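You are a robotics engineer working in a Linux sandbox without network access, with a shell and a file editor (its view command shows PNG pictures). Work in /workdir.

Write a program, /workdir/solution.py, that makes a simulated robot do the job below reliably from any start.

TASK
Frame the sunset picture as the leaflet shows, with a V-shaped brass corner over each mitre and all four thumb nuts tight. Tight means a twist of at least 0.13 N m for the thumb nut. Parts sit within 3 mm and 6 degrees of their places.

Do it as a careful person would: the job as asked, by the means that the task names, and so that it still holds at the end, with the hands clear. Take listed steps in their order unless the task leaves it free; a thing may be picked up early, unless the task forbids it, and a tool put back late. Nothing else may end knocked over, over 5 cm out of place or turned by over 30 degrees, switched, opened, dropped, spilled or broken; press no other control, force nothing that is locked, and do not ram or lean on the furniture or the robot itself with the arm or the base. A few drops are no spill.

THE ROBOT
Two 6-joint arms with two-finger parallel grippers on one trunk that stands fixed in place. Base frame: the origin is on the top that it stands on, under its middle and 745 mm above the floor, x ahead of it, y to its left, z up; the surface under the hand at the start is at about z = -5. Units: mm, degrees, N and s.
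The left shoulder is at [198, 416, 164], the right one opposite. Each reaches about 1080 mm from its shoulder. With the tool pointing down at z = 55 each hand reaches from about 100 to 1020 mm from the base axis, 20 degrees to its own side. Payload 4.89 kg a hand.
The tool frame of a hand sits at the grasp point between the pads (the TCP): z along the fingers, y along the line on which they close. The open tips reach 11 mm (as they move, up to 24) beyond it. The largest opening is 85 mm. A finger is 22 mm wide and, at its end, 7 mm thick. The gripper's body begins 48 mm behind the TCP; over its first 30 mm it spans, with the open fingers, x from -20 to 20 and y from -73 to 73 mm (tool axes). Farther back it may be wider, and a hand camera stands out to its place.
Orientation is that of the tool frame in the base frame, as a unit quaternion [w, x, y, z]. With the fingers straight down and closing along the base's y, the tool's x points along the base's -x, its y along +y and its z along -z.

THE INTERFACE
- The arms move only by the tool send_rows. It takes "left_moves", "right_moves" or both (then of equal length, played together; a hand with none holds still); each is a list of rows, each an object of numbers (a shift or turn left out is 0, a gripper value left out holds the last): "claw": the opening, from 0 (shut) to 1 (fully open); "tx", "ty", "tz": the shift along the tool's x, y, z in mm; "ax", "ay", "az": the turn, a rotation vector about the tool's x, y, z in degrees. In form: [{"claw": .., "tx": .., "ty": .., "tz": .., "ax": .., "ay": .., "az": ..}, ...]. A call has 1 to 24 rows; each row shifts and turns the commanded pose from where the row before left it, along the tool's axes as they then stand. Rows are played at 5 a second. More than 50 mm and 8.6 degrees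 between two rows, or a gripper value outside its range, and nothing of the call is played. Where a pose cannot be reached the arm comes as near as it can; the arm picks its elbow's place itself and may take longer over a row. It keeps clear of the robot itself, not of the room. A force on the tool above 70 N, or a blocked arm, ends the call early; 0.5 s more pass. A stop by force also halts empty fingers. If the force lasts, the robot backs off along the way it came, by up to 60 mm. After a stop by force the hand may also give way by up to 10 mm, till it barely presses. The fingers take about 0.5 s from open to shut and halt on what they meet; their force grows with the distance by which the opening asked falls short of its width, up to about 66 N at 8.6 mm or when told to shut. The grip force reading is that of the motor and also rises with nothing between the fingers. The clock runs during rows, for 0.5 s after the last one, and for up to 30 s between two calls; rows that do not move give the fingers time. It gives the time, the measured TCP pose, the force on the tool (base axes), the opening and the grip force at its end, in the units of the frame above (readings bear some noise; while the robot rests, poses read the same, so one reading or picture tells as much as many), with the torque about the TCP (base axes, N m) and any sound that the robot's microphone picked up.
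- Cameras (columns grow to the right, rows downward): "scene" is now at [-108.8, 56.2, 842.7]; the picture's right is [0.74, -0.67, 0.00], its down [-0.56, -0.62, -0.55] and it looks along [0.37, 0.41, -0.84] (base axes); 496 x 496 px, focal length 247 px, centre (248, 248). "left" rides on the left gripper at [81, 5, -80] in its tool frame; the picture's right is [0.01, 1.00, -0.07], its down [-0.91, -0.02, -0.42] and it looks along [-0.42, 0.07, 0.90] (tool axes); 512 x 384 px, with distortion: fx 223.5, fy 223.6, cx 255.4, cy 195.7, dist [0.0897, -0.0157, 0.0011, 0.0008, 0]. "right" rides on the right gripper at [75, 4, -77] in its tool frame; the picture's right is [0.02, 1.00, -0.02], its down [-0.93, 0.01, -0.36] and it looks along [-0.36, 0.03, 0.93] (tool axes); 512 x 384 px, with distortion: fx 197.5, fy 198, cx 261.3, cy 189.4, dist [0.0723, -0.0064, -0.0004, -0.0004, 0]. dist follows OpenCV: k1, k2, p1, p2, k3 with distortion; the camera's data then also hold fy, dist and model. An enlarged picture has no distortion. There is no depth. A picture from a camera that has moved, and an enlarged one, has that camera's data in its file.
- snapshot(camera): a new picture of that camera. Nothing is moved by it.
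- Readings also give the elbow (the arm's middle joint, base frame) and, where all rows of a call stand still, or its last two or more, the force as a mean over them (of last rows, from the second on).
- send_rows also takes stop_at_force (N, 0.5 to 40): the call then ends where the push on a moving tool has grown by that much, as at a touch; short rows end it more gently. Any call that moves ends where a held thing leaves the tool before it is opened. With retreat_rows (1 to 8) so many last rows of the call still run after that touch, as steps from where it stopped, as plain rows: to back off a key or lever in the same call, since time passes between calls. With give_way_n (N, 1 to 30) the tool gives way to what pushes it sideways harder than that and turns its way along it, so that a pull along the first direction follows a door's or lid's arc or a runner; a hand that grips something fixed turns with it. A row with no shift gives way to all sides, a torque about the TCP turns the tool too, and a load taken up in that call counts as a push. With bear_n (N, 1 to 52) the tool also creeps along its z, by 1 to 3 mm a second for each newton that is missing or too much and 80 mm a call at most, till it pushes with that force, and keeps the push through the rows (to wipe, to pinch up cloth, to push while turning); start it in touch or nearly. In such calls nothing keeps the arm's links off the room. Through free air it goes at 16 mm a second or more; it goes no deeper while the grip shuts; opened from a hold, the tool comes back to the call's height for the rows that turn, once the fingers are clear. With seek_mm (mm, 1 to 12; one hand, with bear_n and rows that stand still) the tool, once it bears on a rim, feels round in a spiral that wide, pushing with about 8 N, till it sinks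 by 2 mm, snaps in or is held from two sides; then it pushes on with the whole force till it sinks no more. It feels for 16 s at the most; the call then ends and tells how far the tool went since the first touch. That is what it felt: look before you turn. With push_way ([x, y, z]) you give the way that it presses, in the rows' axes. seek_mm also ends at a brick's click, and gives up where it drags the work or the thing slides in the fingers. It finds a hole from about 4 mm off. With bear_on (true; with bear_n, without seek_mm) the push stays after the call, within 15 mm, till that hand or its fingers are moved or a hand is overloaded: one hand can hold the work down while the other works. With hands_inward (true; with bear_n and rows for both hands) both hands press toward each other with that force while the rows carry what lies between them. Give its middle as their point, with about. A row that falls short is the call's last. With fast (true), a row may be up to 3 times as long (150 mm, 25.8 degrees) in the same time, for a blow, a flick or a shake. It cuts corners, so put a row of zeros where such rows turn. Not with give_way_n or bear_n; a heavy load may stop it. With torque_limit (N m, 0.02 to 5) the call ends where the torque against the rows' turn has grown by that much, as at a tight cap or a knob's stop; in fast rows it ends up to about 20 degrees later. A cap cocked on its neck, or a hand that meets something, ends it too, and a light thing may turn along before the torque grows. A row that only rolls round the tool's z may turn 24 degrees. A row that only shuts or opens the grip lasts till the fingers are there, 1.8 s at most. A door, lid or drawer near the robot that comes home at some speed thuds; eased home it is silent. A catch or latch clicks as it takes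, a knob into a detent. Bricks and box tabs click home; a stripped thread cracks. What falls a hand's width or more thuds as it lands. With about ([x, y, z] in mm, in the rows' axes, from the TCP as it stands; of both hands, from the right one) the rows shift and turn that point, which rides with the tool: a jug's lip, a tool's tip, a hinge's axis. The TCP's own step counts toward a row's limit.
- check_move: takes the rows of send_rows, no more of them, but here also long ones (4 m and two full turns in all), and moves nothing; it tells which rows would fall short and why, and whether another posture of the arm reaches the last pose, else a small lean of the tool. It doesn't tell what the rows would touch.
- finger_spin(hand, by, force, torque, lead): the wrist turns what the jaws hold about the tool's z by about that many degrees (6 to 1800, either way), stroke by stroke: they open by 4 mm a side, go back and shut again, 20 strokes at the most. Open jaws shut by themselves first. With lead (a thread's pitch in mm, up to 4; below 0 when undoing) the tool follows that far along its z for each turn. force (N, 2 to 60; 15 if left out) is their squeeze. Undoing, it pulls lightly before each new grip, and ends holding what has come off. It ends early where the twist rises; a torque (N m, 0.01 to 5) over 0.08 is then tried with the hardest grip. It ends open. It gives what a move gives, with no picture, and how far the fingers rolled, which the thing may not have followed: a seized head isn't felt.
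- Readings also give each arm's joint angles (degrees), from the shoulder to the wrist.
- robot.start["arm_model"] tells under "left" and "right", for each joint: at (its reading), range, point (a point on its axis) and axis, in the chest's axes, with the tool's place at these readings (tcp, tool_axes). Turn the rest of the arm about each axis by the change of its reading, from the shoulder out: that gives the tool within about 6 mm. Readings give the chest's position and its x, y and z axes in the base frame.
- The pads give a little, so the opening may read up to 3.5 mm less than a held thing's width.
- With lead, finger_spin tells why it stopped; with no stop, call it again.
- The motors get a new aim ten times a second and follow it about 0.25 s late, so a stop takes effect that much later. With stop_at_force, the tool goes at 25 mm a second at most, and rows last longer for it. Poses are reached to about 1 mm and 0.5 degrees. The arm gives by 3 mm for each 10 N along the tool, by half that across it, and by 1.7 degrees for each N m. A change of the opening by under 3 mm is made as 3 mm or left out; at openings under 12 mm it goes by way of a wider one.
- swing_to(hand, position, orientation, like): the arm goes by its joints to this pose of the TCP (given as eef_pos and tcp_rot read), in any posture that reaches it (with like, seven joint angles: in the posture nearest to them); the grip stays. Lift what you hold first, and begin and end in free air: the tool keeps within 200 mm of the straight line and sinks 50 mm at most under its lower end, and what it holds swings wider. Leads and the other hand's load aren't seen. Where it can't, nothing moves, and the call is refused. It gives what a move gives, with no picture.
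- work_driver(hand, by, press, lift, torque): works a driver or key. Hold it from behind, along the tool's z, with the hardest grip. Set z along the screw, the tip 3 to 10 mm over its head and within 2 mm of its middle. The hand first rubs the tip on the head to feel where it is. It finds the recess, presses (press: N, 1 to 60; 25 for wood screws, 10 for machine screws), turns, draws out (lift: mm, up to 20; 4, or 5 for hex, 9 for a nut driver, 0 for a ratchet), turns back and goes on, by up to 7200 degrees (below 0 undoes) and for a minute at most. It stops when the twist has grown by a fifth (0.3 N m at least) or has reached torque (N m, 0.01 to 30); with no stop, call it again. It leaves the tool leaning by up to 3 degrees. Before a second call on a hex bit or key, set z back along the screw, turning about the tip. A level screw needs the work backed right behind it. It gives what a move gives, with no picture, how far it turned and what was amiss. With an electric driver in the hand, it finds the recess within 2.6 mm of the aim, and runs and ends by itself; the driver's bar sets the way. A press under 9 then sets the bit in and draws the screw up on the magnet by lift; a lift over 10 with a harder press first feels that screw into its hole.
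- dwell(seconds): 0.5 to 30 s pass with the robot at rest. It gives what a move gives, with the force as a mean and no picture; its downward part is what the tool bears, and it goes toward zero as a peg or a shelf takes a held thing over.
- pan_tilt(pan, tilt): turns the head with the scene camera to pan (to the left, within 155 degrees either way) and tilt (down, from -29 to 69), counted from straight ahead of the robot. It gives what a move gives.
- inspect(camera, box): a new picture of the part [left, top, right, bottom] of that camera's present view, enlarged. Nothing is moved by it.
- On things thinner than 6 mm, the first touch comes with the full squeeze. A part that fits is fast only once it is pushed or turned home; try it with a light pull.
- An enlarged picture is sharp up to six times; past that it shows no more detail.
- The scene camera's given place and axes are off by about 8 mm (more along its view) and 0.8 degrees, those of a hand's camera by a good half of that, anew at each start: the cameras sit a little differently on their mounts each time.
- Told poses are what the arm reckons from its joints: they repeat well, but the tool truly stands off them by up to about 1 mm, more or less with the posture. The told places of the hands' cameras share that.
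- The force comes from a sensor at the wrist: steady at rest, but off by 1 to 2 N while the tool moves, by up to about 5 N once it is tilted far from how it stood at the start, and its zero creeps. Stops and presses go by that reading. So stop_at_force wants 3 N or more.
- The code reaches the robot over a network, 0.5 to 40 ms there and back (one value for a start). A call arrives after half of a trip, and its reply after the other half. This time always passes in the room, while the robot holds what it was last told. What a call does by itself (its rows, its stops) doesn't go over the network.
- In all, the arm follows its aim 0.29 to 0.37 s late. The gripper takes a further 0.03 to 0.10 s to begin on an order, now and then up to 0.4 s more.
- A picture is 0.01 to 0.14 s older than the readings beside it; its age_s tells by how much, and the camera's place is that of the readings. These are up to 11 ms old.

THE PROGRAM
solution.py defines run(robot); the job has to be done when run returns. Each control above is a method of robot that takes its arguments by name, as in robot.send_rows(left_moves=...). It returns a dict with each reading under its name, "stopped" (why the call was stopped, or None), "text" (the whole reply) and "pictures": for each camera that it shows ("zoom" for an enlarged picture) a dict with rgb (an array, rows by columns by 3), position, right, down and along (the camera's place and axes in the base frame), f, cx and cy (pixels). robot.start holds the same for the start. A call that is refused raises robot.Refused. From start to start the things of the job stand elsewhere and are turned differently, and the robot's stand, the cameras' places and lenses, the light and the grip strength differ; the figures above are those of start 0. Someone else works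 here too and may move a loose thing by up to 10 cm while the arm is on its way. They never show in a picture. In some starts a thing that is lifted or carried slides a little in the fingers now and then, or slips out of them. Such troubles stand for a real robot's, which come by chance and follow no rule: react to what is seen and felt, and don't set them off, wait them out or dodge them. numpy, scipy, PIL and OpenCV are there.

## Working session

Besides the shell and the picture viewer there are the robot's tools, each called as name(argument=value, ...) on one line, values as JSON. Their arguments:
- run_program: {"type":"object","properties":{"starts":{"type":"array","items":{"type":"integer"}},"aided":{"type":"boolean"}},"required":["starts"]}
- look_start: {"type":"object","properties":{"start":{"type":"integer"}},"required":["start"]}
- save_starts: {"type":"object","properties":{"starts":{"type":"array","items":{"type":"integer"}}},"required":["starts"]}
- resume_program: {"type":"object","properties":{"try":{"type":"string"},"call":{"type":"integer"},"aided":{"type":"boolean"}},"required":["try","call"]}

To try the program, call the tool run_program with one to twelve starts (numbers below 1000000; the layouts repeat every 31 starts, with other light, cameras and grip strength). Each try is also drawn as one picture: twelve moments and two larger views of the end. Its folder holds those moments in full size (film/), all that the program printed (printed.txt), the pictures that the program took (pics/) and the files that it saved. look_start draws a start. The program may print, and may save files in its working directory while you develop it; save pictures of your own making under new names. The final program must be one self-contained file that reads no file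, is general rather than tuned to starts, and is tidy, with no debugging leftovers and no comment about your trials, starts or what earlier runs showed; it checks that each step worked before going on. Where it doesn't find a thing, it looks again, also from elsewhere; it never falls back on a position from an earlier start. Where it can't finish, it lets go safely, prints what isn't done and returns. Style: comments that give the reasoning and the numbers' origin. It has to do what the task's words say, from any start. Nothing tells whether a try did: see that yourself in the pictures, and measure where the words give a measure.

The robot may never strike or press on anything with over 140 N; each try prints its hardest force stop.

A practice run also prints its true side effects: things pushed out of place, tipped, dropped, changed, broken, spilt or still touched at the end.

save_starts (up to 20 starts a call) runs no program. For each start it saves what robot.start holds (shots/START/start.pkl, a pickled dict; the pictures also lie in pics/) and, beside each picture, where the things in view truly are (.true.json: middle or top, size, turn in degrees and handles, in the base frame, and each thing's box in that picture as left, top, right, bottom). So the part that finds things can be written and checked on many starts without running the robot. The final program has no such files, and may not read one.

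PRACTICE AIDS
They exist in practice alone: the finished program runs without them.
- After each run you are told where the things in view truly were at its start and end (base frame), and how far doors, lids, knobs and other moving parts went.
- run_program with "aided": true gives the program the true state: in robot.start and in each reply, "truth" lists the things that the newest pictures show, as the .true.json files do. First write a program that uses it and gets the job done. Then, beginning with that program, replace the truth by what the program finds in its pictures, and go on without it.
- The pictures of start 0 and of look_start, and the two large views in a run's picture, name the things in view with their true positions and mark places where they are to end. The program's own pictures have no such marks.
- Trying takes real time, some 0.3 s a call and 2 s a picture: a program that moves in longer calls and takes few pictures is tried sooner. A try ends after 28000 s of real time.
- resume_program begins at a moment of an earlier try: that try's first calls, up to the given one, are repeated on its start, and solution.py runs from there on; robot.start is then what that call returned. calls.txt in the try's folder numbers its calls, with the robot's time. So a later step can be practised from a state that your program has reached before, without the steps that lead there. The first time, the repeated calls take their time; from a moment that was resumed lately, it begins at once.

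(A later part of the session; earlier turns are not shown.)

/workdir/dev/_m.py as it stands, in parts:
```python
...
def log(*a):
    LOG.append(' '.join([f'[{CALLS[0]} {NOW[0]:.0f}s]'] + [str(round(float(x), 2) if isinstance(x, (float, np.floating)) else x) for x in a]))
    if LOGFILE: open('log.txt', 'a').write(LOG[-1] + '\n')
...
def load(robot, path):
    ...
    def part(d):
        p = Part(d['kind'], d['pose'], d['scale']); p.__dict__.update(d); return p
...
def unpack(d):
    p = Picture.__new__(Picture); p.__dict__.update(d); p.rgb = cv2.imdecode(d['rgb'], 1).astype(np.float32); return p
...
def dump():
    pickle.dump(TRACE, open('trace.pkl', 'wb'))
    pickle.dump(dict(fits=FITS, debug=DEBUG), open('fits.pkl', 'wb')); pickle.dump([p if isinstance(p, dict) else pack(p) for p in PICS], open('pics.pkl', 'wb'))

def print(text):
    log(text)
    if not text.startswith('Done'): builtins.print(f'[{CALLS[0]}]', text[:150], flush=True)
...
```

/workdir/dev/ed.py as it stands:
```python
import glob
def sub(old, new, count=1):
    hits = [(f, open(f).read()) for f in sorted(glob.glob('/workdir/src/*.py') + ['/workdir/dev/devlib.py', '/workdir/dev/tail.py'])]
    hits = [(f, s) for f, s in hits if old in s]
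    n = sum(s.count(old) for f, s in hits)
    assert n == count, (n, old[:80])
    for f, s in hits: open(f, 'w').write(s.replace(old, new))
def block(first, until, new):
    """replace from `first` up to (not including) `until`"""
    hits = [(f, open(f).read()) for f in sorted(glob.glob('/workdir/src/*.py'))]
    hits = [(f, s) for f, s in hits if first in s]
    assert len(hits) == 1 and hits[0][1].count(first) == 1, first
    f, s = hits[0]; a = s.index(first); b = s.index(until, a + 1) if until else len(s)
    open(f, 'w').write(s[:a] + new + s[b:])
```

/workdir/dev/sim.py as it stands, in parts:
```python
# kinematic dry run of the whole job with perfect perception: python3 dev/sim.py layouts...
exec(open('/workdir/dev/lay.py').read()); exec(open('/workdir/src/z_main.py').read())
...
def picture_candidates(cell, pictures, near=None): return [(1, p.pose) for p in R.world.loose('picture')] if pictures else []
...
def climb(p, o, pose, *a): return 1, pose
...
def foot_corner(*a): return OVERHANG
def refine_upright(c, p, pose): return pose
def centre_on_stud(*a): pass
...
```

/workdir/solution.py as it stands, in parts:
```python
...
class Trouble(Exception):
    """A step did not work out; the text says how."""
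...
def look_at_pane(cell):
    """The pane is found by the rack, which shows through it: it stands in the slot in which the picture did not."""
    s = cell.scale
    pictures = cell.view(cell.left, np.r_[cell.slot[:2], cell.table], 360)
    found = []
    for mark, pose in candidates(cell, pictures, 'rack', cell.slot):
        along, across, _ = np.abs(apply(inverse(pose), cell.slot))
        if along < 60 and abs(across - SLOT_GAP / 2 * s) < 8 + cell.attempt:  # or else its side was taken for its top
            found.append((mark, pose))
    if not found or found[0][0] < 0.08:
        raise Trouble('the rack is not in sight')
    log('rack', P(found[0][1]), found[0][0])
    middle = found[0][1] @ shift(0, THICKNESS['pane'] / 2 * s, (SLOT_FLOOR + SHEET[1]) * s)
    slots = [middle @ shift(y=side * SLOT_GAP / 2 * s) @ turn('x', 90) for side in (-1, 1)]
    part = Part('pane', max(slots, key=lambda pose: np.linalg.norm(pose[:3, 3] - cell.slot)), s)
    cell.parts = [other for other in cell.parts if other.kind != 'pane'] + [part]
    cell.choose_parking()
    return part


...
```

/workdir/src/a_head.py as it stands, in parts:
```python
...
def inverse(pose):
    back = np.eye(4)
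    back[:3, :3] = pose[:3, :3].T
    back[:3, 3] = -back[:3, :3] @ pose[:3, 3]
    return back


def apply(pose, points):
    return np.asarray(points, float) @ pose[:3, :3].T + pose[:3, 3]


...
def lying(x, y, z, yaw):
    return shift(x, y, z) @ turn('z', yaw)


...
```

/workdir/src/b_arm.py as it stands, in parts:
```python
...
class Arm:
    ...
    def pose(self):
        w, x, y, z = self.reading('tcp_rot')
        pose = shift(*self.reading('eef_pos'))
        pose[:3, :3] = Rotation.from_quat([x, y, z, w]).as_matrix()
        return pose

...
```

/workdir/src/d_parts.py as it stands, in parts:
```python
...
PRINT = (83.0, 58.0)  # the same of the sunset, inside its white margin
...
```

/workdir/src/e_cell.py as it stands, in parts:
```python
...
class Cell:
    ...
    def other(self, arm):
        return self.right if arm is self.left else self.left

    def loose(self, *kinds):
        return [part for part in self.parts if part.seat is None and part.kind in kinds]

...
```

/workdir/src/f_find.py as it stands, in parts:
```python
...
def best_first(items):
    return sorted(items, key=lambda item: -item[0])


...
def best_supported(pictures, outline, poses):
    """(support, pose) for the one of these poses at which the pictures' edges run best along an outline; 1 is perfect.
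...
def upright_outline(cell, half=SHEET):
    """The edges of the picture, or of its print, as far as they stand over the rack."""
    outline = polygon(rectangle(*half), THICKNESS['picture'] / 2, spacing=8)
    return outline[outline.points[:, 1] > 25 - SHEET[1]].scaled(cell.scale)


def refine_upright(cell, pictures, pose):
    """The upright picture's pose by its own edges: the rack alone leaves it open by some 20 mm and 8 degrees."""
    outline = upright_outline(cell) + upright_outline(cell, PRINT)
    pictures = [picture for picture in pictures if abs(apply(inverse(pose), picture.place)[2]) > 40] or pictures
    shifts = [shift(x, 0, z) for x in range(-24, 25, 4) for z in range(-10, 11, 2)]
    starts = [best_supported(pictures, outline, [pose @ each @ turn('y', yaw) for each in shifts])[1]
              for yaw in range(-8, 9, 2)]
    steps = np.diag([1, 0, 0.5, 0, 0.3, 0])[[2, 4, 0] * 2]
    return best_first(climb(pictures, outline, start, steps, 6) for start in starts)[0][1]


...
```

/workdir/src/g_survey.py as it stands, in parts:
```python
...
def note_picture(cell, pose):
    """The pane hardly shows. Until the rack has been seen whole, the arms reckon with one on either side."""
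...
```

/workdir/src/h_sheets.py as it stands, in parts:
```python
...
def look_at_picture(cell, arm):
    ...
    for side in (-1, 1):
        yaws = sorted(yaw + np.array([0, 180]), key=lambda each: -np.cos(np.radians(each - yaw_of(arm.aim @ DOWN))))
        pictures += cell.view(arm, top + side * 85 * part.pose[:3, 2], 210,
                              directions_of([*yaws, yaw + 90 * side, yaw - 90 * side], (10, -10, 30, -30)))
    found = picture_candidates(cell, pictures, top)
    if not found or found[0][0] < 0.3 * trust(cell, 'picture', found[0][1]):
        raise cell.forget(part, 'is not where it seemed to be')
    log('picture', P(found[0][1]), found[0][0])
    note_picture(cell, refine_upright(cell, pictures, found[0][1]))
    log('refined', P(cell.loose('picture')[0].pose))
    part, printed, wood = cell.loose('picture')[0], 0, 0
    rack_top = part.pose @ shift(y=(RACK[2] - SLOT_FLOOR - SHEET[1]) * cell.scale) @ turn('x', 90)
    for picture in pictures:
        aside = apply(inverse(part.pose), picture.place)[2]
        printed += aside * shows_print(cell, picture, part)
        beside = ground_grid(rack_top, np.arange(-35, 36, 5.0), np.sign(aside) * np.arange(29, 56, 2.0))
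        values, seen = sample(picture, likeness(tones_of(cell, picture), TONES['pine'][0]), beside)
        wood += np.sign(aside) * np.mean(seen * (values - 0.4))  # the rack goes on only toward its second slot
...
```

View /workdir/dev/m.png

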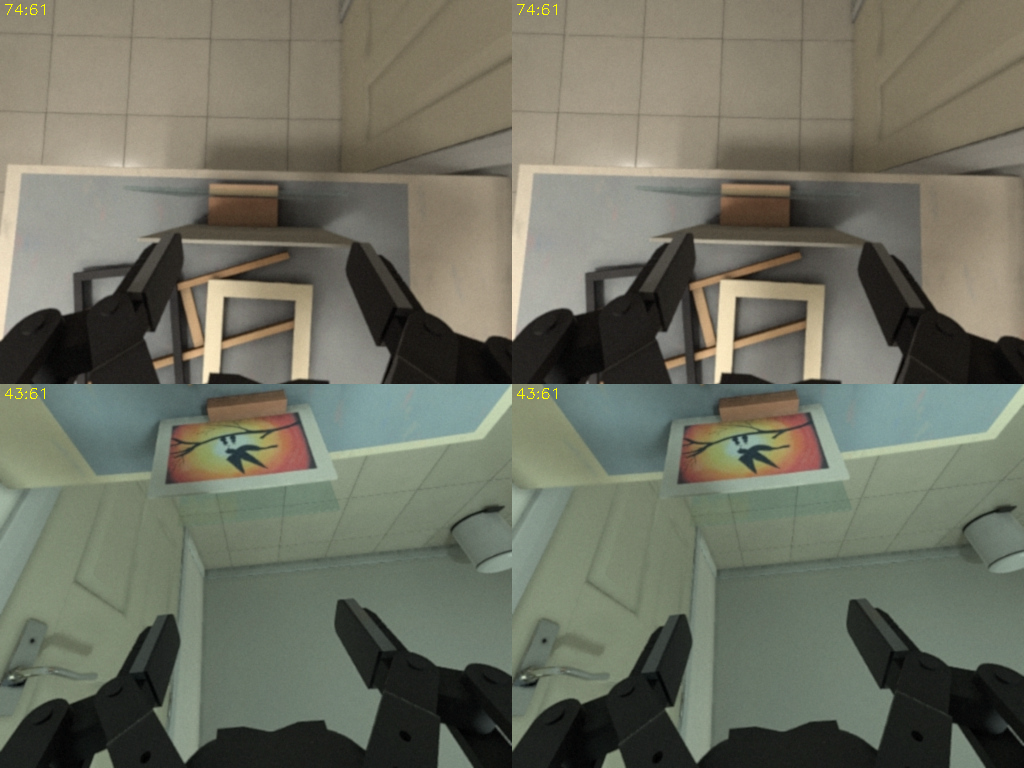

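```bash
cd /workdir && cat > dev/t122.py <<'E'
exec(open('/workdir/dev/off.py').read())
import re
data=[]; seen=set()
for run in sorted(glob.glob('runs/0[3-6]*_start*'))[::-1]:
    if not (os.path.exists(run+'/state_2.pkl') and os.path.exists(run+'/pics.pkl') and os.path.exists(run+'/log.txt')): continue
    s=int(run.split('start')[1])
    if s in seen and s%31!=12: continue
    L=open(run+'/log.txt').read()
    a=re.search(r'\[(\d+) \d+s\] STEP 2 ',L); b=re.search(r'\[(\d+) \d+s\] picture \[',L)
    if not (a and b): continue
    try: allp=pickle.load(open(run+'/pics.pkl','rb'))
    except Exception: continue
    pics=[p for p in allp if int(a[1])<p['call']<=int(b[1])][-2:]
    tr=[t for p in allp if p['call']<=int(b[1]) for t in (p.get('truth') or []) if t['name']=='sunset picture']
    if not pics or not tr: continue
    seen.add(s); data.append((run,pics,tr[-1]))
pickle.dump(data,open('dev/close_pics.pkl','wb')); builtins.print(len(data), len({int(d[0].split('start')[1])%31 for d in data}))
E
time python3 dev/t122.py
cat > dev/t123.py <<'E'
exec(open('/workdir/dev/off.py').read())
data=pickle.load(open('dev/close_pics.pkl','rb')); k=int(sys.argv[1]); out=[]
for run,pics,t in data[k::2]:
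    try: cell=load(None,run+'/state_2.pkl')
    except Exception as e: continue
    cell.left.source=None
    pics=[unpack(p) for p in pics]; part=cell.loose('picture')[0]
    f=picture_candidates(cell,pics,apply(part.pose,[0,75,0]))
    T=lying(*t['centre'],t['yaw'])
    good=[x for x in f if abs(apply(inverse(T),x[1][:3,3])[1])<15 and abs(apply(inverse(T),x[1][:3,3])[0])<40][:1]
    bad=[x for x in f if abs(apply(inverse(T),x[1][:3,3])[1])>=15][:1]
    row=[run[5:],apply(inverse(T),part.pose[:3,3])[:2].round().tolist()]
    for x in good+bad:
        r=refine_upright(cell,pics,x[1]); side=[p for p in pics if abs(apply(inverse(r),p.place)[2])>40] or pics
        row.append((round(x[0],2),*apply(inverse(T),r[:3,3])[:2].round().tolist(),round(float(best_supported(side,upright_outline(cell)+upright_outline(cell,PRINT),[r])[0]),2),round(float(best_supported(side,upright_outline(cell),[r])[0]),2)))
    out.append(row)
pickle.dump(out,open(f'dev/t123_{k}.pkl','wb'))
E
time (OMP_NUM_THREADS=1 timeout 500 python3 dev/t123.py 0 & OMP_NUM_THREADS=1 timeout 500 python3 dev/t123.py 1; wait)
```

```text
143 31
real	0m8.580s
user	0m5.748s
sys	0m1.493s

real	1m37.700s
user	3m11.176s
sys	0m0.613s
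```

```bash
cd /workdir && cat > dev/t124.py <<'E'
import pickle,numpy as np
R=sum((pickle.load(open(f'dev/t123_{k}.pkl','rb')) for k in (0,1)),[])
print(len(R), [r for r in R if len(r)<4])
R=[r for r in R if len(r)==4]
for name,key in (('mark',lambda r:r[3][0]/r[2][0]),('side+print',lambda r:r[3][3]/r[2][3]*(abs(r[3][2])>12)),('both',lambda r:r[3][0]*r[3][3]/r[2][3]/r[2][0]*(abs(r[3][2])>12))):
    print(name)
    for r in sorted(R,key=key)[::-1][:8]: print('  ',round(key(r),2),*[str(x).replace('np.float64','') for x in r])
print('survey off',[(r[0],r[1]) for r in R if abs(r[1][1])>15])
print('refined',np.percentile([abs(r[2][1]) for r in R],[50,90,100]),np.percentile([abs(r[2][2]) for r in R],[50,90,100]))
E
python3 dev/t124.py
```

```text
143 []
mark
   1.14 065_start74 [1.0, 3.0] ((0.36), 1.0, -0.0, 0.5, 0.39) ((0.41), 10.0, 55.0, 0.09, 0.04)
   1.02 066_start74 [-0.0, 1.0] ((0.42), 2.0, -0.0, 0.5, 0.36) ((0.43), -13.0, 46.0, 0.1, 0.12)
   0.96 062_start456 [-0.0, -2.0] ((0.52), 2.0, 0.0, 0.59, 0.43) ((0.5), 1.0, 0.0, 0.59, 0.42)
   0.95 064_start74 [-1.0, 1.0] ((0.43), 0.0, -0.0, 0.52, 0.39) ((0.41), 3.0, 33.0, 0.14, 0.05)
   0.76 052_start423 [-1.0, -3.0] ((0.67), 1.0, 1.0, 0.58, 0.72) ((0.51), -96.0, -92.0, 0.23, 0.25)
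   0.76 062_start477 [-2.0, 3.0] ((0.58), -2.0, 1.0, 0.68, 0.63) ((0.44), -27.0, -35.0, 0.5, 0.53)
   0.75 035_start175 [15.0, 1.0] ((0.61), 1.0, 1.0, 0.55, 0.65) ((0.46), -97.0, -114.0, 0.19, 0.2)
   0.72 063_start74 [-0.0, 1.0] ((0.43), 2.0, -3.0, 0.52, 0.39) ((0.31), -2.0, 20.0, 0.2, 0.18)
side+print
   1.33 046_start367 [2.0, 1.0] ((0.66), -0.0, 2.0, 0.52, 0.68) ((0.32), -7.0, -194.0, 0.69, 0.71)
   1.21 050_start372 [-2.0, -0.0] ((0.49), 0.0, -2.0, 0.48, 0.55) ((0.2), -39.0, 198.0, 0.58, 0.59)
   1.17 036_start181 [-1.0, 2.0] ((0.72), -0.0, -2.0, 0.59, 0.74) ((0.33), -4.0, -211.0, 0.69, 0.71)
   1.09 054_start429 [3.0, -1.0] ((0.71), -0.0, 1.0, 0.53, 0.7) ((0.25), -6.0, -206.0, 0.58, 0.6)
   1.02 041_start310 [1.0, -1.0] ((0.58), 1.0, -3.0, 0.52, 0.6) ((0.18), -17.0, 181.0, 0.53, 0.55)
   0.96 060_start514 [-1.0, -1.0] ((0.59), 1.0, -2.0, 0.49, 0.56) ((0.23), -37.0, 194.0, 0.47, 0.5)
   0.9 050_start403 [0.0, -1.0] ((0.59), 0.0, -2.0, 0.5, 0.62) ((0.14), -18.0, 202.0, 0.45, 0.4)
   0.76 062_start446 [-1.0, 2.0] ((0.58), 0.0, 0.0, 0.71, 0.67) ((0.23), -63.0, -75.0, 0.54, 0.47)
both
   0.64 046_start367 [2.0, 1.0] ((0.66), -0.0, 2.0, 0.52, 0.68) ((0.32), -7.0, -194.0, 0.69, 0.71)
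   0.56 062_start477 [-2.0, 3.0] ((0.58), -2.0, 1.0, 0.68, 0.63) ((0.44), -27.0, -35.0, 0.5, 0.53)
   0.54 036_start181 [-1.0, 2.0] ((0.72), -0.0, -2.0, 0.59, 0.74) ((0.33), -4.0, -211.0, 0.69, 0.71)
   0.52 065_start477 [-2.0, 3.0] ((0.63), -1.0, 1.0, 0.68, 0.59) ((0.44), -28.0, -38.0, 0.51, 0.55)
   0.49 050_start372 [-2.0, -0.0] ((0.49), 0.0, -2.0, 0.48, 0.55) ((0.2), -39.0, 198.0, 0.58, 0.59)
   0.39 054_start429 [3.0, -1.0] ((0.71), -0.0, 1.0, 0.53, 0.7) ((0.25), -6.0, -206.0, 0.58, 0.6)
   0.38 043_start327 [-3.0, -1.0] ((0.59), -1.0, -3.0, 0.5, 0.62) ((0.37), -77.0, 101.0, 0.3, 0.2)
   0.37 060_start514 [-1.0, -1.0] ((0.59), 1.0, -2.0, 0.49, 0.56) ((0.23), -37.0, 194.0, 0.47, 0.5)
survey off [('036_start174', [-7.0, -25.0])]
refined [0. 1. 2.] [1. 2. 4.]
```

```bash
cd /workdir && grep -h "\] rack \[" runs/0[4-6]*/log.txt | awk '{print $NF}' | sort -n | awk '{a[NR]=$1} END{print NR; for(i=1;i<=30;i++) printf "%s ",a[i]; print a[int(NR/2)]}'; python3 - <<'E'
exec(open('dev/ed.py').read())
sub('''    """The upright picture's pose by its own edges: the rack alone leaves it open by some 20 mm and 8 degrees."""''',
    '''    """(support, pose) of the upright picture by its own edges: the rack leaves it open by some 20 mm and 8 degrees.
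    Edge-on, the pane shows as plainly as the picture does, so views from aside are preferred."""''')
sub("return best_first(climb(pictures, outline, start, steps, 6) for start in starts)[0][1]", "return best_first(climb(pictures, outline, start, steps, 6) for start in starts)[0]")
sub("""    note_picture(cell, refine_upright(cell, pictures, found[0][1]))
""", """    rivals = []  # one for each slot
    for mark, pose in found:
        if mark > 0.6 * found[0][0] and all(abs(apply(inverse(pose), other[:3, 3])[2]) > 15 for _, other in rivals):
            support, pose = refine_upright(cell, pictures, pose)
            rivals.append((mark * support, pose))
    note_picture(cell, best_first(rivals)[0][1])
""")
s=open('dev/sim.py').read()
s=s.replace("def refine_upright(c, p, pose): return pose","def refine_upright(c, p, pose): return 1, pose")
open('dev/sim.py','w').write(s)
E
grep -n "refine_upright" src/*.py | cut -c1-100
```

```text
292
0.1 0.1 0.1 0.21 0.22 0.22 0.22 0.22 0.24 0.24 0.24 0.24 0.26 0.27 0.27 0.29 0.29 0.31 0.32 0.32 0.32 0.33 0.34 0.35 0.35 0.35 0.35 0.35 0.36 0.36 0.55
src/f_find.py:310:def refine_upright(cell, pictures, pose):
src/h_sheets.py:181:            support, pose = refine_upright(cell, pictures, pose)
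```

```bash
cd /workdir && python3 - <<'E'
exec(open('dev/ed.py').read())
sub("    if not found or found[0][0] < 0.08:\n        raise Trouble('the rack is not in sight')", "    if not found or found[0][0] < 0.18 - 0.02 * cell.attempt:\n        raise Trouble('the rack is not in sight')")
E
python3 dev/sim.py 3 12 && python3 dev/final.py && wc solution.py && python3 -c "
import importlib.util as u; s=u.spec_from_file_location('s','solution.py'); m=u.module_from_spec(s); s.loader.exec_module(m); print(m.run)"; grep -n "log(" solution.py | grep -v "np.log" | head
cp solution.py old/final_v3.py
```

```text
3 26s 483 leaflet=32@5 sheet=77@1 arm=77@1 llllllllllllll3 ['17', '17']    
12 11s 429 leaflet=34@19 sheet=191@4 arm=185@0.14 llllllllllllll ['-10', '-25']    
lines 2866 long 0
unused top []
unused attr set() []
shadows in shift {'z'}
shadows in lying {'z'}
shadows in __init__ {'z'}
shadows in pose {'z'}
shadows in polygon {'z'}
shadows in circle {'z'}
shadows in leaflet_distance {'z'}
shadows in refine_upright {'z'}
shadows in slide_frame {'z'}
shadows in solids_of {'z'}
shadows in resting {'z'}
  2866  20563 153440 solution.py
<function run at 0x7f42369832e0>
```

run_program(starts=[457,458,459,460,461,462,463,464,444,445], aided=false)

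```text
start 457: the program ran to its end; ended at 1374 s after 861 calls; force stops 0; side effects: none; picture: runs/067_start457/film.png
truly, at the start (base frame, mm): frame back panel middle [330.0, 78.0, 23.0], turned -85.0 degrees; sunset picture middle [337.0, 497.0, 78.0], turned -4.0 degrees; black spacer middle [266.0, 336.0, 8.0], turned -88.0 degrees; cream window mount middle [462.0, 354.0, 12.0], turned -87.0 degrees; long frame rail middle [350.0, -81.0, 10.0], turned 8.0 degrees; short frame rail middle [279.0, -200.0, 10.0], turned -7.0 degrees; long frame rail middle [11.0, -214.0, 10.0], turned 53.0 degrees; short frame rail middle [280.0, -248.0, 10.0], turned -5.0 degrees; brass corner middle [267.0, -353.0, 13.0], turned -87.0 degrees; brass corner middle [351.0, -352.0, 13.0], turned -93.0 degrees; brass corner middle [426.0, -349.0, 13.0], turned 71.0 degrees; thumb nut middle [486.0, 34.0, 6.0], turned -98.0 degrees; thumb nut middle [478.0, 155.0, 6.0], turned 127.0 degrees; thumb nut middle [401.0, -176.0, 6.0], turned -168.0 degrees; framing leaflet middle [615.0, -36.0, 135.0], turned -94.0 degrees; light switch rocker middle [732.0, 328.0, 452.0], turned to 7.0 degrees (shut -7.0, open 7.0)
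truly, at the end (base frame, mm): frame back panel middle [334.0, 76.0, 23.0], turned -86.0 degrees; sunset picture middle [335.0, 76.0, 14.0], turned 94.0 degrees; cream window mount middle [334.0, 76.0, 22.0], turned -86.0 degrees; clear pane middle [334.0, 76.0, 25.0], turned -86.0 degrees; long frame rail middle [256.0, 70.0, 23.0], turned -86.0 degrees; short frame rail middle [342.0, -26.0, 23.0], turned 5.0 degrees; long frame rail middle [413.0, 82.0, 23.0], turned 94.0 degrees; short frame rail middle [326.0, 179.0, 23.0], turned -176.0 degrees; brass corner middle [282.0, -10.0, 36.0], turned 5.0 degrees; brass corner middle [269.0, 154.0, 36.0], turned -86.0 degrees; brass corner middle [386.0, 164.0, 36.0], turned -176.0 degrees; brass corner middle [400.0, -2.0, 36.0], turned 95.0 degrees; thumb nut middle [251.0, 170.0, 44.0], turned -8.0 degrees; thumb nut middle [267.0, -29.0, 44.0], turned 169.0 degrees; thumb nut middle [402.0, 182.0, 44.0], turned -39.0 degrees; thumb nut middle [417.0, -17.0, 44.0], turned 169.0 degrees
truly, parts that move: light switch rocker turns from -7 (shut) to 7 (open) degrees: 7 at the start, 7 to 7 on the way, 7 at the end
Done: finding the kit.
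Done: measuring the right camera.
Done: the picture.
Done: finding the pane.
Done: the spacer.
Done: the window mount.
Done: the pane.
Done: a long rail.
Done: a long rail.
Done: a short rail.
Done: a short rail.
Done: bringing the studs within reach.
Done: a brass corner.
Done: a brass corner.
Done: a brass corner.
Done: a brass corner.
Done: a thumb nut.
Done: a thumb nut.
Done: a thumb nut.
Done: a thumb nut.
Done: taking the hands clear.

start 458: the program ran to its end; ended at 1579 s after 973 calls; force stops 0; side effects: none; picture: runs/067_start458/film.png
truly, at the start (base frame, mm): frame back panel middle [304.0, 164.0, 26.0], turned -85.0 degrees; sunset picture middle [285.0, 586.0, 87.0], turned 4.0 degrees; black spacer middle [234.0, 440.0, 9.0], turned -89.0 degrees; cream window mount middle [422.0, 441.0, 13.0], turned -88.0 degrees; clear pane middle [288.0, 635.0, 87.0], turned 4.0 degrees; long frame rail middle [337.0, 1.0, 12.0], turned 2.0 degrees; short frame rail middle [290.0, -116.0, 12.0], turned -3.0 degrees; long frame rail middle [352.0, -43.0, 12.0], turned 3.0 degrees; short frame rail middle [511.0, -136.0, 12.0], turned -180.0 degrees; brass corner middle [387.0, -226.0, 15.0], turned -106.0 degrees; brass corner middle [464.0, -226.0, 15.0], turned 73.0 degrees; brass corner middle [543.0, -237.0, 15.0], turned -89.0 degrees; brass corner middle [612.0, -240.0, 15.0], turned 57.0 degrees; thumb nut middle [447.0, 290.0, 7.0], turned -67.0 degrees; thumb nut middle [479.0, 89.0, 7.0], turned -120.0 degrees; thumb nut middle [503.0, 34.0, 7.0], turned 71.0 degrees
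truly, at the end (base frame, mm): frame back panel middle [303.0, 165.0, 26.0], turned -86.0 degrees; sunset picture middle [303.0, 165.0, 16.0], turned -86.0 degrees; cream window mount middle [303.0, 165.0, 24.0], turned -86.0 degrees; clear pane middle [303.0, 165.0, 28.0], turned -85.0 degrees; long frame rail middle [216.0, 158.0, 26.0], turned -86.0 degrees; short frame rail middle [295.0, 279.0, 26.0], turned -176.0 degrees; long frame rail middle [390.0, 171.0, 26.0], turned 95.0 degrees; short frame rail middle [311.0, 51.0, 26.0], turned 4.0 degrees; brass corner middle [361.0, 262.0, 40.0], turned -176.0 degrees; brass corner middle [231.0, 252.0, 40.0], turned -85.0 degrees; brass corner middle [245.0, 68.0, 40.0], turned 4.0 degrees; brass corner middle [375.0, 78.0, 40.0], turned 94.0 degrees; thumb nut middle [211.0, 269.0, 49.0], turned 58.0 degrees; thumb nut middle [378.0, 282.0, 49.0], turned 23.0 degrees; thumb nut middle [395.0, 61.0, 49.0], turned -141.0 degrees; thumb nut middle [228.0, 48.0, 49.0], turned -58.0 degrees
Done: finding the kit.
Done: measuring the right camera.
Done: the picture.
Done: finding the pane.
Trouble with the spacer: the spacer is not where it seemed to be.
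Trouble with the spacer: the spacer is not where it seemed to be.
Trouble with the spacer: the spacer is not where it seemed to be.
Done: the spacer.
Done: the window mount.
Trouble with the pane: the left arm: stopped in row 5 (left hand): the held thing left the tool; the commanded pose is now the measured one.
Done: the pane.
Done: a long rail.
Done: a long rail.
Done: a short rail.
Done: a short rail.
Done: bringing the studs within reach.
Done: a brass corner.
Done: a brass corner.
Trouble with a brass corner: the right arm: stopped in row 9 (right hand): the held thing left the tool; the commanded pose is now the measured one.
Done: a brass corner.
Done: a brass corner.
Done: a thumb nut.
Done: a thumb nut.
Done: a thumb nut.
Done: a thumb nut.
Done: taking the hands clear.

start 459: the program ran to its end; ended at 1269 s after 821 calls; force stops 0; side effects: none; picture: runs/067_start459/film.png
truly, at the start (base frame, mm): frame back panel middle [232.0, -16.0, 24.0], turned -93.0 degrees; sunset picture middle [303.0, 415.0, 81.0], turned 180.0 degrees; black spacer middle [241.0, 271.0, 13.0], turned -87.0 degrees; cream window mount middle [421.0, 260.0, 12.0], turned -98.0 degrees; long frame rail middle [313.0, -176.0, 10.0], turned 6.0 degrees; short frame rail middle [405.0, -309.0, 10.0], turned 15.0 degrees; long frame rail middle [371.0, -223.0, 10.0], turned 3.0 degrees; short frame rail middle [6.0, -170.0, 10.0], turned -93.0 degrees; brass corner middle [263.0, -400.0, 13.0], turned 76.0 degrees; brass corner middle [339.0, -396.0, 13.0], turned 71.0 degrees; brass corner middle [416.0, -406.0, 13.0], turned 68.0 degrees; thumb nut middle [457.0, 76.0, 6.0], turned 15.0 degrees; thumb nut middle [394.0, 120.0, 6.0], turned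 53.0 degrees; thumb nut middle [450.0, -117.0, 6.0], turned -2.0 degrees; thumb nut middle [517.0, 214.0, 6.0], turned 78.0 degrees; framing leaflet middle [616.0, -75.0, 129.0], turned -92.0 degrees
truly, at the end (base frame, mm): frame back panel middle [227.0, -17.0, 24.0], turned -94.0 degrees; sunset picture middle [227.0, -17.0, 14.0], turned -94.0 degrees; cream window mount middle [227.0, -17.0, 22.0], turned -94.0 degrees; clear pane middle [227.0, -17.0, 25.0], turned 86.0 degrees; long frame rail middle [145.0, -11.0, 24.0], turned -94.0 degrees; short frame rail middle [219.0, -124.0, 24.0], turned -4.0 degrees; long frame rail middle [309.0, -23.0, 24.0], turned 86.0 degrees; short frame rail middle [234.0, 90.0, 24.0], turned 176.0 degrees; brass corner middle [294.0, 65.0, 37.0], turned 176.0 degrees; brass corner middle [172.0, 74.0, 37.0], turned -94.0 degrees; brass corner middle [160.0, -99.0, 37.0], turned -4.0 degrees; brass corner middle [282.0, -107.0, 37.0], turned 86.0 degrees; thumb nut middle [313.0, 81.0, 46.0], turned 65.0 degrees; thumb nut middle [156.0, 92.0, 46.0], turned 102.0 degrees; thumb nut middle [298.0, -127.0, 46.0], turned -27.0 degrees; thumb nut middle [141.0, -115.0, 46.0], turned 116.0 degrees
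truly, parts that move: door lever turns from 0 (shut) to 40 (open) degrees: -0 at the start, -0 to -0 on the way, -0 at the end; light switch rocker turns from -7 (shut) to 7 (open) degrees: 7 at the start, 7 to 7 on the way, 7 at the end
Done: finding the kit.
Done: measuring the right camera.
Done: the picture.
Done: finding the pane.
Done: the spacer.
Done: the window mount.
Done: the pane.
Done: a long rail.
Done: a long rail.
Done: a short rail.
Done: a short rail.
Done: bringing the studs within reach.
Done: a brass corner.
Done: a brass corner.
Done: a brass corner.
Done: a brass corner.
Done: a thumb nut.
Done: a thumb nut.
Done: a thumb nut.
Done: a thumb nut.
Done: taking the hands clear.

start 460: the program ran to its end; ended at 1454 s after 978 calls; force stops 0; side effects: none; picture: runs/067_start460/film.png
truly, at the start (base frame, mm): frame back panel middle [221.0, 141.0, 19.0], turned 178.0 degrees; sunset picture middle [385.0, 528.0, 74.0], turned -6.0 degrees; black spacer middle [297.0, 370.0, 11.0], turned -93.0 degrees; cream window mount middle [480.0, 345.0, 8.0], turned -100.0 degrees; clear pane middle [385.0, 572.0, 74.0], turned -6.0 degrees; long frame rail middle [292.0, -255.0, 6.0], turned -12.0 degrees; short frame rail middle [339.0, -146.0, 6.0], turned -6.0 degrees; long frame rail middle [267.0, -84.0, 6.0], turned -10.0 degrees; short frame rail middle [255.0, -22.0, 6.0], turned 5.0 degrees; brass corner middle [179.0, -345.0, 9.0], turned -105.0 degrees; brass corner middle [267.0, -347.0, 9.0], turned -105.0 degrees; brass corner middle [345.0, -349.0, 9.0], turned 107.0 degrees; brass corner middle [427.0, -341.0, 9.0], turned -64.0 degrees; thumb nut middle [463.0, -20.0, 2.0], turned 177.0 degrees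; thumb nut middle [512.0, 100.0, 2.0], turned 119.0 degrees; thumb nut middle [445.0, -260.0, 2.0], turned -12.0 degrees
truly, at the end (base frame, mm): frame back panel middle [220.0, 145.0, 19.0], turned 178.0 degrees; sunset picture middle [220.0, 145.0, 10.0], turned 178.0 degrees; cream window mount middle [219.0, 145.0, 18.0], turned -2.0 degrees; clear pane middle [220.0, 145.0, 21.0], turned -2.0 degrees; long frame rail middle [217.0, 66.0, 19.0], turned -2.0 degrees; short frame rail middle [322.0, 142.0, 19.0], turned 88.0 degrees; long frame rail middle [222.0, 223.0, 19.0], turned 178.0 degrees; short frame rail middle [118.0, 148.0, 19.0], turned -92.0 degrees; brass corner middle [139.0, 206.0, 32.0], turned -92.0 degrees; brass corner middle [300.0, 84.0, 32.0], turned 89.0 degrees; brass corner middle [135.0, 89.0, 32.0], turned -2.0 degrees; brass corner middle [304.0, 201.0, 32.0], turned 179.0 degrees; thumb nut middle [322.0, 217.0, 40.0], turned -61.0 degrees; thumb nut middle [317.0, 66.0, 40.0], turned 42.0 degrees; thumb nut middle [123.0, 224.0, 40.0], turned 124.0 degrees; thumb nut middle [118.0, 73.0, 40.0], turned -62.0 degrees
truly, parts that move: door lever turns from 0 (shut) to 40 (open) degrees: -0 at the start, -0 to -0 on the way, -0 at the end; light switch rocker turns from -7 (shut) to 7 (open) degrees: 7 at the start, 7 to 7 on the way, 7 at the end
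Done: finding the kit.
Done: measuring the right camera.
Done: the picture.
Done: finding the pane.
Done: the spacer.
Done: the window mount.
Done: the pane.
Done: a long rail.
Done: a long rail.
Trouble with a short rail: the short rail has shifted in the fingers.
Done: a short rail.
Done: a short rail.
Done: bringing the studs within reach.
Done: a brass corner.
Trouble with a brass corner: the left arm: stopped in row 7 (left hand): the held thing left the tool; the commanded pose is now the measured one.
Done: a brass corner.
Done: a brass corner.
Done: a brass corner.
Done: a thumb nut.
Trouble with a thumb nut: the left arm: stopped in row 8 (left hand): the held thing left the tool; the commanded pose is now the measured one.
Done: a thumb nut.
Done: a thumb nut.
Done: a thumb nut.
Done: taking the hands clear.

start 461: the program ran to its end; ended at 1280 s after 831 calls; force stops 0; side effects: none; picture: runs/067_start461/film.png
truly, at the start (base frame, mm): frame back panel middle [340.0, 141.0, 24.0], turned -92.0 degrees; sunset picture middle [375.0, 596.0, 86.0], turned -5.0 degrees; black spacer middle [305.0, 403.0, 13.0], turned -93.0 degrees; cream window mount middle [495.0, 402.0, 12.0], turned -90.0 degrees; clear pane middle [371.0, 548.0, 86.0], turned -5.0 degrees; long frame rail middle [339.0, -29.0, 10.0], turned -6.0 degrees; short frame rail middle [307.0, -150.0, 10.0], turned -10.0 degrees; long frame rail middle [329.0, -95.0, 10.0], turned -7.0 degrees; short frame rail middle [47.0, -178.0, 10.0], turned 61.0 degrees; brass corner middle [198.0, -243.0, 12.0], turned 79.0 degrees; brass corner middle [275.0, -250.0, 12.0], turned 96.0 degrees; brass corner middle [357.0, -249.0, 12.0], turned 92.0 degrees; brass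 corner middle [439.0, -255.0, 12.0], turned -83.0 degrees; thumb nut middle [509.0, -19.0, 5.0], turned -178.0 degrees; thumb nut middle [493.0, -53.0, 5.0], turned 61.0 degrees; thumb nut middle [487.0, -109.0, 5.0], turned -21.0 degrees
truly, at the end (base frame, mm): frame back panel middle [340.0, 140.0, 24.0], turned -93.0 degrees; sunset picture middle [339.0, 140.0, 14.0], turned -93.0 degrees; cream window mount middle [340.0, 140.0, 23.0], turned -93.0 degrees; clear pane middle [339.0, 140.0, 26.0], turned 87.0 degrees; long frame rail middle [428.0, 137.0, 24.0], turned 87.0 degrees; short frame rail middle [345.0, 255.0, 24.0], turned 177.0 degrees; long frame rail middle [252.0, 144.0, 24.0], turned -93.0 degrees; short frame rail middle [335.0, 25.0, 24.0], turned -3.0 degrees; brass corner middle [270.0, 51.0, 38.0], turned -3.0 degrees; brass corner middle [278.0, 236.0, 38.0], turned -92.0 degrees; brass corner middle [409.0, 230.0, 38.0], turned 177.0 degrees; brass corner middle [401.0, 45.0, 38.0], turned 87.0 degrees; thumb nut middle [250.0, 32.0, 48.0], turned 133.0 degrees; thumb nut middle [429.0, 248.0, 48.0], turned -90.0 degrees; thumb nut middle [260.0, 255.0, 48.0], turned -121.0 degrees
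truly, parts that move: door lever turns from 0 (shut) to 40 (open) degrees: -0 at the start, -0 to -0 on the way, -0 at the end; light switch rocker turns from -7 (shut) to 7 (open) degrees: 7 at the start, 7 to 7 on the way, 7 at the end
Done: finding the kit.
Done: measuring the right camera.
Done: the picture.
Done: finding the pane.
Done: the spacer.
Done: the window mount.
Done: the pane.
Done: a long rail.
Done: a long rail.
Done: a short rail.
Done: a short rail.
Done: bringing the studs within reach.
Done: a brass corner.
Done: a brass corner.
Done: a brass corner.
Done: a brass corner.
Done: a thumb nut.
Done: a thumb nut.
Done: a thumb nut.
Done: a thumb nut.
Done: taking the hands clear.

start 462: the program ran to its end; ended at 1799 s after 1023 calls; force stops 1, the hardest at 70 N; side effects: none; picture: runs/067_start462/film.png
truly, at the start (base frame, mm): frame back panel middle [272.0, 236.0, 20.0], turned -11.0 degrees; sunset picture middle [382.0, 646.0, 75.0], turned -6.0 degrees; black spacer middle [344.0, 482.0, 11.0], turned -98.0 degrees; cream window mount middle [531.0, 514.0, 10.0], turned -96.0 degrees; clear pane middle [386.0, 690.0, 75.0], turned -6.0 degrees; long frame rail middle [349.0, -42.0, 7.0], turned -5.0 degrees; short frame rail middle [300.0, 87.0, 7.0], turned -13.0 degrees; long frame rail middle [352.0, 11.0, 7.0], turned -2.0 degrees; short frame rail middle [246.0, -115.0, 7.0], turned -6.0 degrees; brass corner middle [115.0, -226.0, 10.0], turned 106.0 degrees; brass corner middle [191.0, -215.0, 10.0], turned -98.0 degrees; brass corner middle [274.0, -198.0, 10.0], turned 95.0 degrees; brass corner middle [357.0, -181.0, 10.0], turned 93.0 degrees; thumb nut middle [377.0, 362.0, 3.0], turned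 133.0 degrees; thumb nut middle [492.0, -23.0, 3.0], turned 60.0 degrees; thumb nut middle [438.0, 184.0, 3.0], turned -124.0 degrees
truly, at the end (base frame, mm): frame back panel middle [235.0, 149.0, 20.0], turned -24.0 degrees; sunset picture middle [235.0, 148.0, 11.0], turned 156.0 degrees; cream window mount middle [235.0, 149.0, 19.0], turned 156.0 degrees; clear pane middle [235.0, 149.0, 22.0], turned 156.0 degrees; long frame rail middle [267.0, 221.0, 20.0], turned 156.0 degrees; short frame rail middle [330.0, 106.0, 20.0], turned 66.0 degrees; long frame rail middle [203.0, 76.0, 20.0], turned -24.0 degrees; short frame rail middle [140.0, 191.0, 20.0], turned -114.0 degrees; brass corner middle [287.0, 61.0, 33.0], turned 66.0 degrees; brass corner middle [135.0, 128.0, 33.0], turned -23.0 degrees; brass corner middle [335.0, 169.0, 33.0], turned 156.0 degrees; brass corner middle [183.0, 237.0, 33.0], turned -114.0 degrees; thumb nut middle [296.0, 38.0, 41.0], turned 6.0 degrees; thumb nut middle [358.0, 178.0, 41.0], turned -122.0 degrees; thumb nut middle [112.0, 120.0, 41.0], turned 128.0 degrees; thumb nut middle [174.0, 259.0, 41.0], turned 101.0 degrees
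truly, parts that move: light switch rocker turns from -7 (shut) to 7 (open) degrees: 7 at the start, 7 to 7 on the way, 7 at the end
Done: finding the kit.
Done: measuring the right camera.
Done: the picture.
Done: finding the pane.
Done: the spacer.
Done: the window mount.
Done: the pane.
Trouble with a long rail: the left arm: stopped in row 6 (left hand): the held thing left the tool; the commanded pose is now the measured one.
Trouble with a long rail: the left arm: stopped in row 10 (left hand): the force on the tool passed its limit at 70 N (the readings are from after the stop); the commanded pose is now the measured one.
Done: a long rail.
Done: a long rail.
Done: a short rail.
Done: a short rail.
Done: bringing the studs within reach.
Done: a brass corner.
Done: a brass corner.
Done: a brass corner.
Done: a brass corner.
Done: a thumb nut.
Done: a thumb nut.
Done: a thumb nut.
Done: a thumb nut.
Done: taking the hands clear.

start 463: the program ran to its end; ended at 1266 s after 818 calls; force stops 0; side effects: none; picture: runs/067_start463/film.png
truly, at the start (base frame, mm): frame back panel middle [242.0, 21.0, 21.0], turned 174.0 degrees; sunset picture middle [379.0, 433.0, 77.0], turned 173.0 degrees; black spacer middle [457.0, 275.0, 11.0], turned 80.0 degrees; cream window mount middle [287.0, 273.0, 10.0], turned 94.0 degrees; clear pane middle [384.0, 477.0, 77.0], turned 173.0 degrees; long frame rail middle [462.0, -493.0, 8.0], turned -22.0 degrees; short frame rail middle [334.0, -176.0, 8.0], turned 2.0 degrees; long frame rail middle [315.0, -311.0, 8.0], turned 171.0 degrees; short frame rail middle [311.0, -241.0, 8.0], turned 179.0 degrees; brass corner middle [330.0, -388.0, 10.0], turned -95.0 degrees; brass corner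 middle [403.0, -402.0, 10.0], turned -81.0 degrees; thumb nut middle [436.0, 19.0, 4.0], turned 106.0 degrees; thumb nut middle [482.0, 88.0, 4.0], turned 103.0 degrees; thumb nut middle [423.0, 55.0, 4.0], turned 45.0 degrees; framing leaflet middle [633.0, -109.0, 129.0], turned -97.0 degrees; mount rest middle [397.0, 265.0, 2.0], turned -109.0 degrees
truly, at the end (base frame, mm): frame back panel middle [240.0, 20.0, 21.0], turned 174.0 degrees; sunset picture middle [240.0, 19.0, 12.0], turned 174.0 degrees; cream window mount middle [240.0, 19.0, 20.0], turned -6.0 degrees; clear pane middle [241.0, 20.0, 22.0], turned -6.0 degrees; long frame rail middle [232.0, -60.0, 21.0], turned -6.0 degrees; short frame rail middle [136.0, 31.0, 21.0], turned -96.0 degrees; long frame rail middle [248.0, 99.0, 21.0], turned 174.0 degrees; short frame rail middle [344.0, 9.0, 21.0], turned 84.0 degrees; brass corner middle [317.0, -48.0, 34.0], turned 85.0 degrees; brass corner middle [330.0, 70.0, 34.0], turned 175.0 degrees; brass corner middle [151.0, -31.0, 34.0], turned -6.0 degrees; brass corner middle [163.0, 87.0, 34.0], turned -96.0 degrees; thumb nut middle [333.0, -67.0, 42.0], turned -13.0 degrees; thumb nut middle [349.0, 85.0, 42.0], turned -24.0 degrees; thumb nut middle [131.0, -46.0, 42.0], turned -30.0 degrees; thumb nut middle [147.0, 107.0, 42.0], turned -83.0 degrees
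truly, parts that move: light switch rocker turns from -7 (shut) to 7 (open) degrees: 7 at the start, 7 to 7 on the way, 7 at the end
Done: finding the kit.
Done: measuring the right camera.
Done: the picture.
Done: finding the pane.
Done: the spacer.
Done: the window mount.
Done: the pane.
Done: a long rail.
Done: a long rail.
Done: a short rail.
Done: a short rail.
Done: bringing the studs within reach.
Done: a brass corner.
Done: a brass corner.
Done: a brass corner.
Done: a brass corner.
Done: a thumb nut.
Done: a thumb nut.
Done: a thumb nut.
Done: a thumb nut.
Done: taking the hands clear.

start 464: the program ran to its end; ended at 1422 s after 902 calls; force stops 0; side effects: none; picture: runs/067_start464/film.png
truly, at the start (base frame, mm): frame back panel middle [328.0, 44.0, 22.0], turned -81.0 degrees; sunset picture middle [277.0, 482.0, 78.0], turned 6.0 degrees; black spacer middle [205.0, 278.0, 13.0], turned -90.0 degrees; cream window mount middle [392.0, 315.0, 12.0], turned -100.0 degrees; clear pane middle [282.0, 438.0, 78.0], turned 6.0 degrees; long frame rail middle [371.0, -252.0, 9.0], turned 6.0 degrees; short frame rail middle [354.0, -156.0, 9.0], turned 5.0 degrees; long frame rail middle [410.0, -200.0, 9.0], turned 3.0 degrees; short frame rail middle [423.0, -327.0, 9.0], turned 1.0 degrees; brass corner middle [306.0, -396.0, 12.0], turned -79.0 degrees; brass corner middle [395.0, -400.0, 12.0], turned -83.0 degrees; brass corner middle [474.0, -391.0, 12.0], turned -88.0 degrees; thumb nut middle [451.0, 182.0, 5.0], turned 43.0 degrees; thumb nut middle [479.0, -103.0, 5.0], turned -18.0 degrees; framing leaflet middle [644.0, -9.0, 134.0], turned -84.0 degrees; folded orange t-shirt middle [422.0, -659.0, 28.0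]
truly, at the end (base frame, mm): frame back panel middle [328.0, 44.0, 22.0], turned -81.0 degrees; sunset picture middle [328.0, 44.0, 13.0], turned 99.0 degrees; cream window mount middle [328.0, 44.0, 21.0], turned -81.0 degrees; clear pane middle [327.0, 44.0, 24.0], turned 99.0 degrees; long frame rail middle [407.0, 57.0, 22.0], turned 99.0 degrees; short frame rail middle [312.0, 148.0, 22.0], turned -171.0 degrees; long frame rail middle [249.0, 32.0, 22.0], turned -81.0 degrees; short frame rail middle [344.0, -59.0, 22.0], turned 9.0 degrees; brass corner middle [282.0, -48.0, 35.0], turned 9.0 degrees; brass corner middle [255.0, 118.0, 35.0], turned -81.0 degrees; brass corner middle [400.0, -30.0, 35.0], turned -171.0 degrees; brass corner middle [374.0, 137.0, 35.0], turned -171.0 degrees; thumb nut middle [236.0, 133.0, 43.0], turned 91.0 degrees; thumb nut middle [420.0, -44.0, 43.0], turned -13.0 degrees
truly, parts that move: door lever turns from 0 (shut) to 40 (open) degrees: -0 at the start, -0 to -0 on the way, -0 at the end
Done: finding the kit.
Done: measuring the right camera.
Done: the picture.
Done: finding the pane.
Done: the spacer.
Done: the window mount.
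Done: the pane.
Done: a long rail.
Done: a long rail.
Done: a short rail.
Trouble with a short rail: the short rail has moved.
Done: a short rail.
Done: bringing the studs within reach.
Trouble with a brass corner: the left arm: stopped in row 15 (left hand): the held thing left the tool; the commanded pose is now the measured one.
Done: a brass corner.
Done: a brass corner.
Done: a brass corner.
Done: a brass corner.
Done: a thumb nut.
Done: a thumb nut.
Done: a thumb nut.
Done: a thumb nut.
Done: taking the hands clear.

start 444: the program ran to its end; ended at 1475 s after 911 calls; force stops 0; side effects: none; picture: runs/067_start444/film.png
truly, at the start (base frame, mm): frame back panel middle [284.0, 9.0, 23.0], turned -90.0 degrees; black spacer middle [291.0, 292.0, 14.0], turned -93.0 degrees; cream window mount middle [466.0, 284.0, 13.0], turned -93.0 degrees; long frame rail middle [305.0, -145.0, 10.0], turned 10.0 degrees; short frame rail middle [39.0, -266.0, 10.0], turned -170.0 degrees; long frame rail middle [275.0, -314.0, 10.0], turned 7.0 degrees; short frame rail middle [291.0, -227.0, 10.0], turned 4.0 degrees; brass corner middle [307.0, -408.0, 13.0], turned 92.0 degrees; brass corner middle [378.0, -438.0, 13.0], turned 92.0 degrees; brass corner middle [450.0, -475.0, 13.0], turned -109.0 degrees; thumb nut middle [433.0, 95.0, 6.0], turned 12.0 degrees; thumb nut middle [436.0, -43.0, 6.0], turned -72.0 degrees; framing leaflet middle [591.0, -41.0, 129.0], turned -87.0 degrees; corner rest middle [343.0, -431.0, 5.0], turned -112.0 degrees; folded orange t-shirt middle [266.0, -676.0, 29.0]; folded orange t-shirt middle [275.0, -673.0, 9.0]
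truly, at the end (base frame, mm): frame back panel middle [278.0, 5.0, 23.0], turned -91.0 degrees; sunset picture middle [277.0, 5.0, 14.0], turned -91.0 degrees; cream window mount middle [278.0, 5.0, 21.0], turned -91.0 degrees; clear pane middle [278.0, 5.0, 24.0], turned -91.0 degrees; long frame rail middle [355.0, 4.0, 23.0], turned 89.0 degrees; short frame rail middle [279.0, 105.0, 23.0], turned 179.0 degrees; long frame rail middle [201.0, 6.0, 23.0], turned -91.0 degrees; short frame rail middle [277.0, -96.0, 23.0], turned -1.0 degrees; brass corner middle [334.0, -77.0, 35.0], turned 89.0 degrees; brass corner middle [221.0, 86.0, 35.0], turned -90.0 degrees; brass corner middle [220.0, -76.0, 35.0], turned -1.0 degrees; brass corner middle [336.0, 85.0, 35.0], turned 179.0 degrees; thumb nut middle [350.0, -93.0, 43.0], turned 133.0 degrees; thumb nut middle [205.0, 103.0, 43.0], turned -35.0 degrees; thumb nut middle [203.0, -92.0, 43.0], turned -22.0 degrees
truly, parts that move: door lever turns from 0 (shut) to 40 (open) degrees: -0 at the start, -0 to -0 on the way, -0 at the end; light switch rocker turns from -7 (shut) to 7 (open) degrees: 7 at the start, 7 to 7 on the way, 7 at the end; door turns from 0 (shut) to 100 (open) degrees: 0 at the start, 0 to 0 on the way, 0 at the end
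Done: finding the kit.
Done: measuring the right camera.
Done: the picture.
Done: finding the pane.
Done: the spacer.
Done: the window mount.
Done: the pane.
Done: a long rail.
Done: a long rail.
Trouble with a short rail: the short rail has moved.
Done: a short rail.
Done: a short rail.
Done: bringing the studs within reach.
Done: a brass corner.
Done: a brass corner.
Done: a brass corner.
Done: a brass corner.
Done: a thumb nut.
Done: a thumb nut.
Done: a thumb nut.
Done: a thumb nut.
Done: taking the hands clear.

start 445: the program ran to its end; ended at 1320 s after 846 calls; force stops 0; side effects: none; picture: runs/067_start445/film.png
truly, at the start (base frame, mm): frame back panel middle [319.0, 588.0, 17.0], turned -14.0 degrees; sunset picture middle [410.0, 991.0, 73.0], turned -6.0 degrees; black spacer middle [389.0, 831.0, 1.0], turned -99.0 degrees; cream window mount middle [551.0, 841.0, 5.0], turned -96.0 degrees; long frame rail middle [293.0, 426.0, 4.0], turned 8.0 degrees; short frame rail middle [309.0, 300.0, 4.0], turned -23.0 degrees; long frame rail middle [369.0, 347.0, 4.0], turned -16.0 degrees; short frame rail middle [69.0, 215.0, 4.0], turned 100.0 degrees; brass corner middle [285.0, 204.0, 7.0], turned 80.0 degrees; brass corner middle [365.0, 178.0, 7.0], turned -122.0 degrees; brass corner middle [449.0, 158.0, 7.0], turned -82.0 degrees; brass corner middle [535.0, 135.0, 7.0], turned -113.0 degrees; thumb nut middle [474.0, 511.0, -1.0], turned -100.0 degrees; thumb nut middle [508.0, 598.0, -1.0], turned 131.0 degrees; thumb nut middle [435.0, 235.0, -1.0], turned -160.0 degrees; thumb nut middle [208.0, 248.0, -1.0], turned -99.0 degrees
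truly, at the end (base frame, mm): frame back panel middle [300.0, 640.0, 17.0], turned -34.0 degrees; sunset picture middle [300.0, 640.0, 8.0], turned -34.0 degrees; cream window mount middle [300.0, 641.0, 15.0], turned 146.0 degrees; clear pane middle [300.0, 640.0, 18.0], turned -35.0 degrees; long frame rail middle [255.0, 573.0, 17.0], turned -34.0 degrees; short frame rail middle [388.0, 580.0, 17.0], turned 56.0 degrees; long frame rail middle [345.0, 707.0, 17.0], turned 145.0 degrees; short frame rail middle [213.0, 699.0, 17.0], turned -124.0 degrees; brass corner middle [337.0, 543.0, 30.0], turned 55.0 degrees; brass corner middle [264.0, 739.0, 30.0], turned -125.0 degrees; brass corner middle [404.0, 642.0, 30.0], turned 145.0 degrees; brass corner middle [195.0, 639.0, 30.0], turned -34.0 degrees; thumb nut middle [259.0, 763.0, 38.0], turned 96.0 degrees; thumb nut middle [341.0, 518.0, 38.0], turned -36.0 degrees; thumb nut middle [429.0, 647.0, 38.0], turned 82.0 degrees; thumb nut middle [171.0, 634.0, 38.0], turned 75.0 degrees
truly, parts that move: light switch rocker turns from -7 (shut) to 7 (open) degrees: 7 at the start, 7 to 7 on the way, 7 at the end
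Done: finding the kit.
Done: measuring the right camera.
Done: the picture.
Done: finding the pane.
Done: the spacer.
Done: the window mount.
Done: the pane.
Done: a long rail.
Done: a long rail.
Done: a short rail.
Done: a short rail.
Done: bringing the studs within reach.
Done: a brass corner.
Done: a brass corner.
Done: a brass corner.
Done: a brass corner.
Done: a thumb nut.
Done: a thumb nut.
Done: a thumb nut.
Done: a thumb nut.
Done: taking the hands clear.
```

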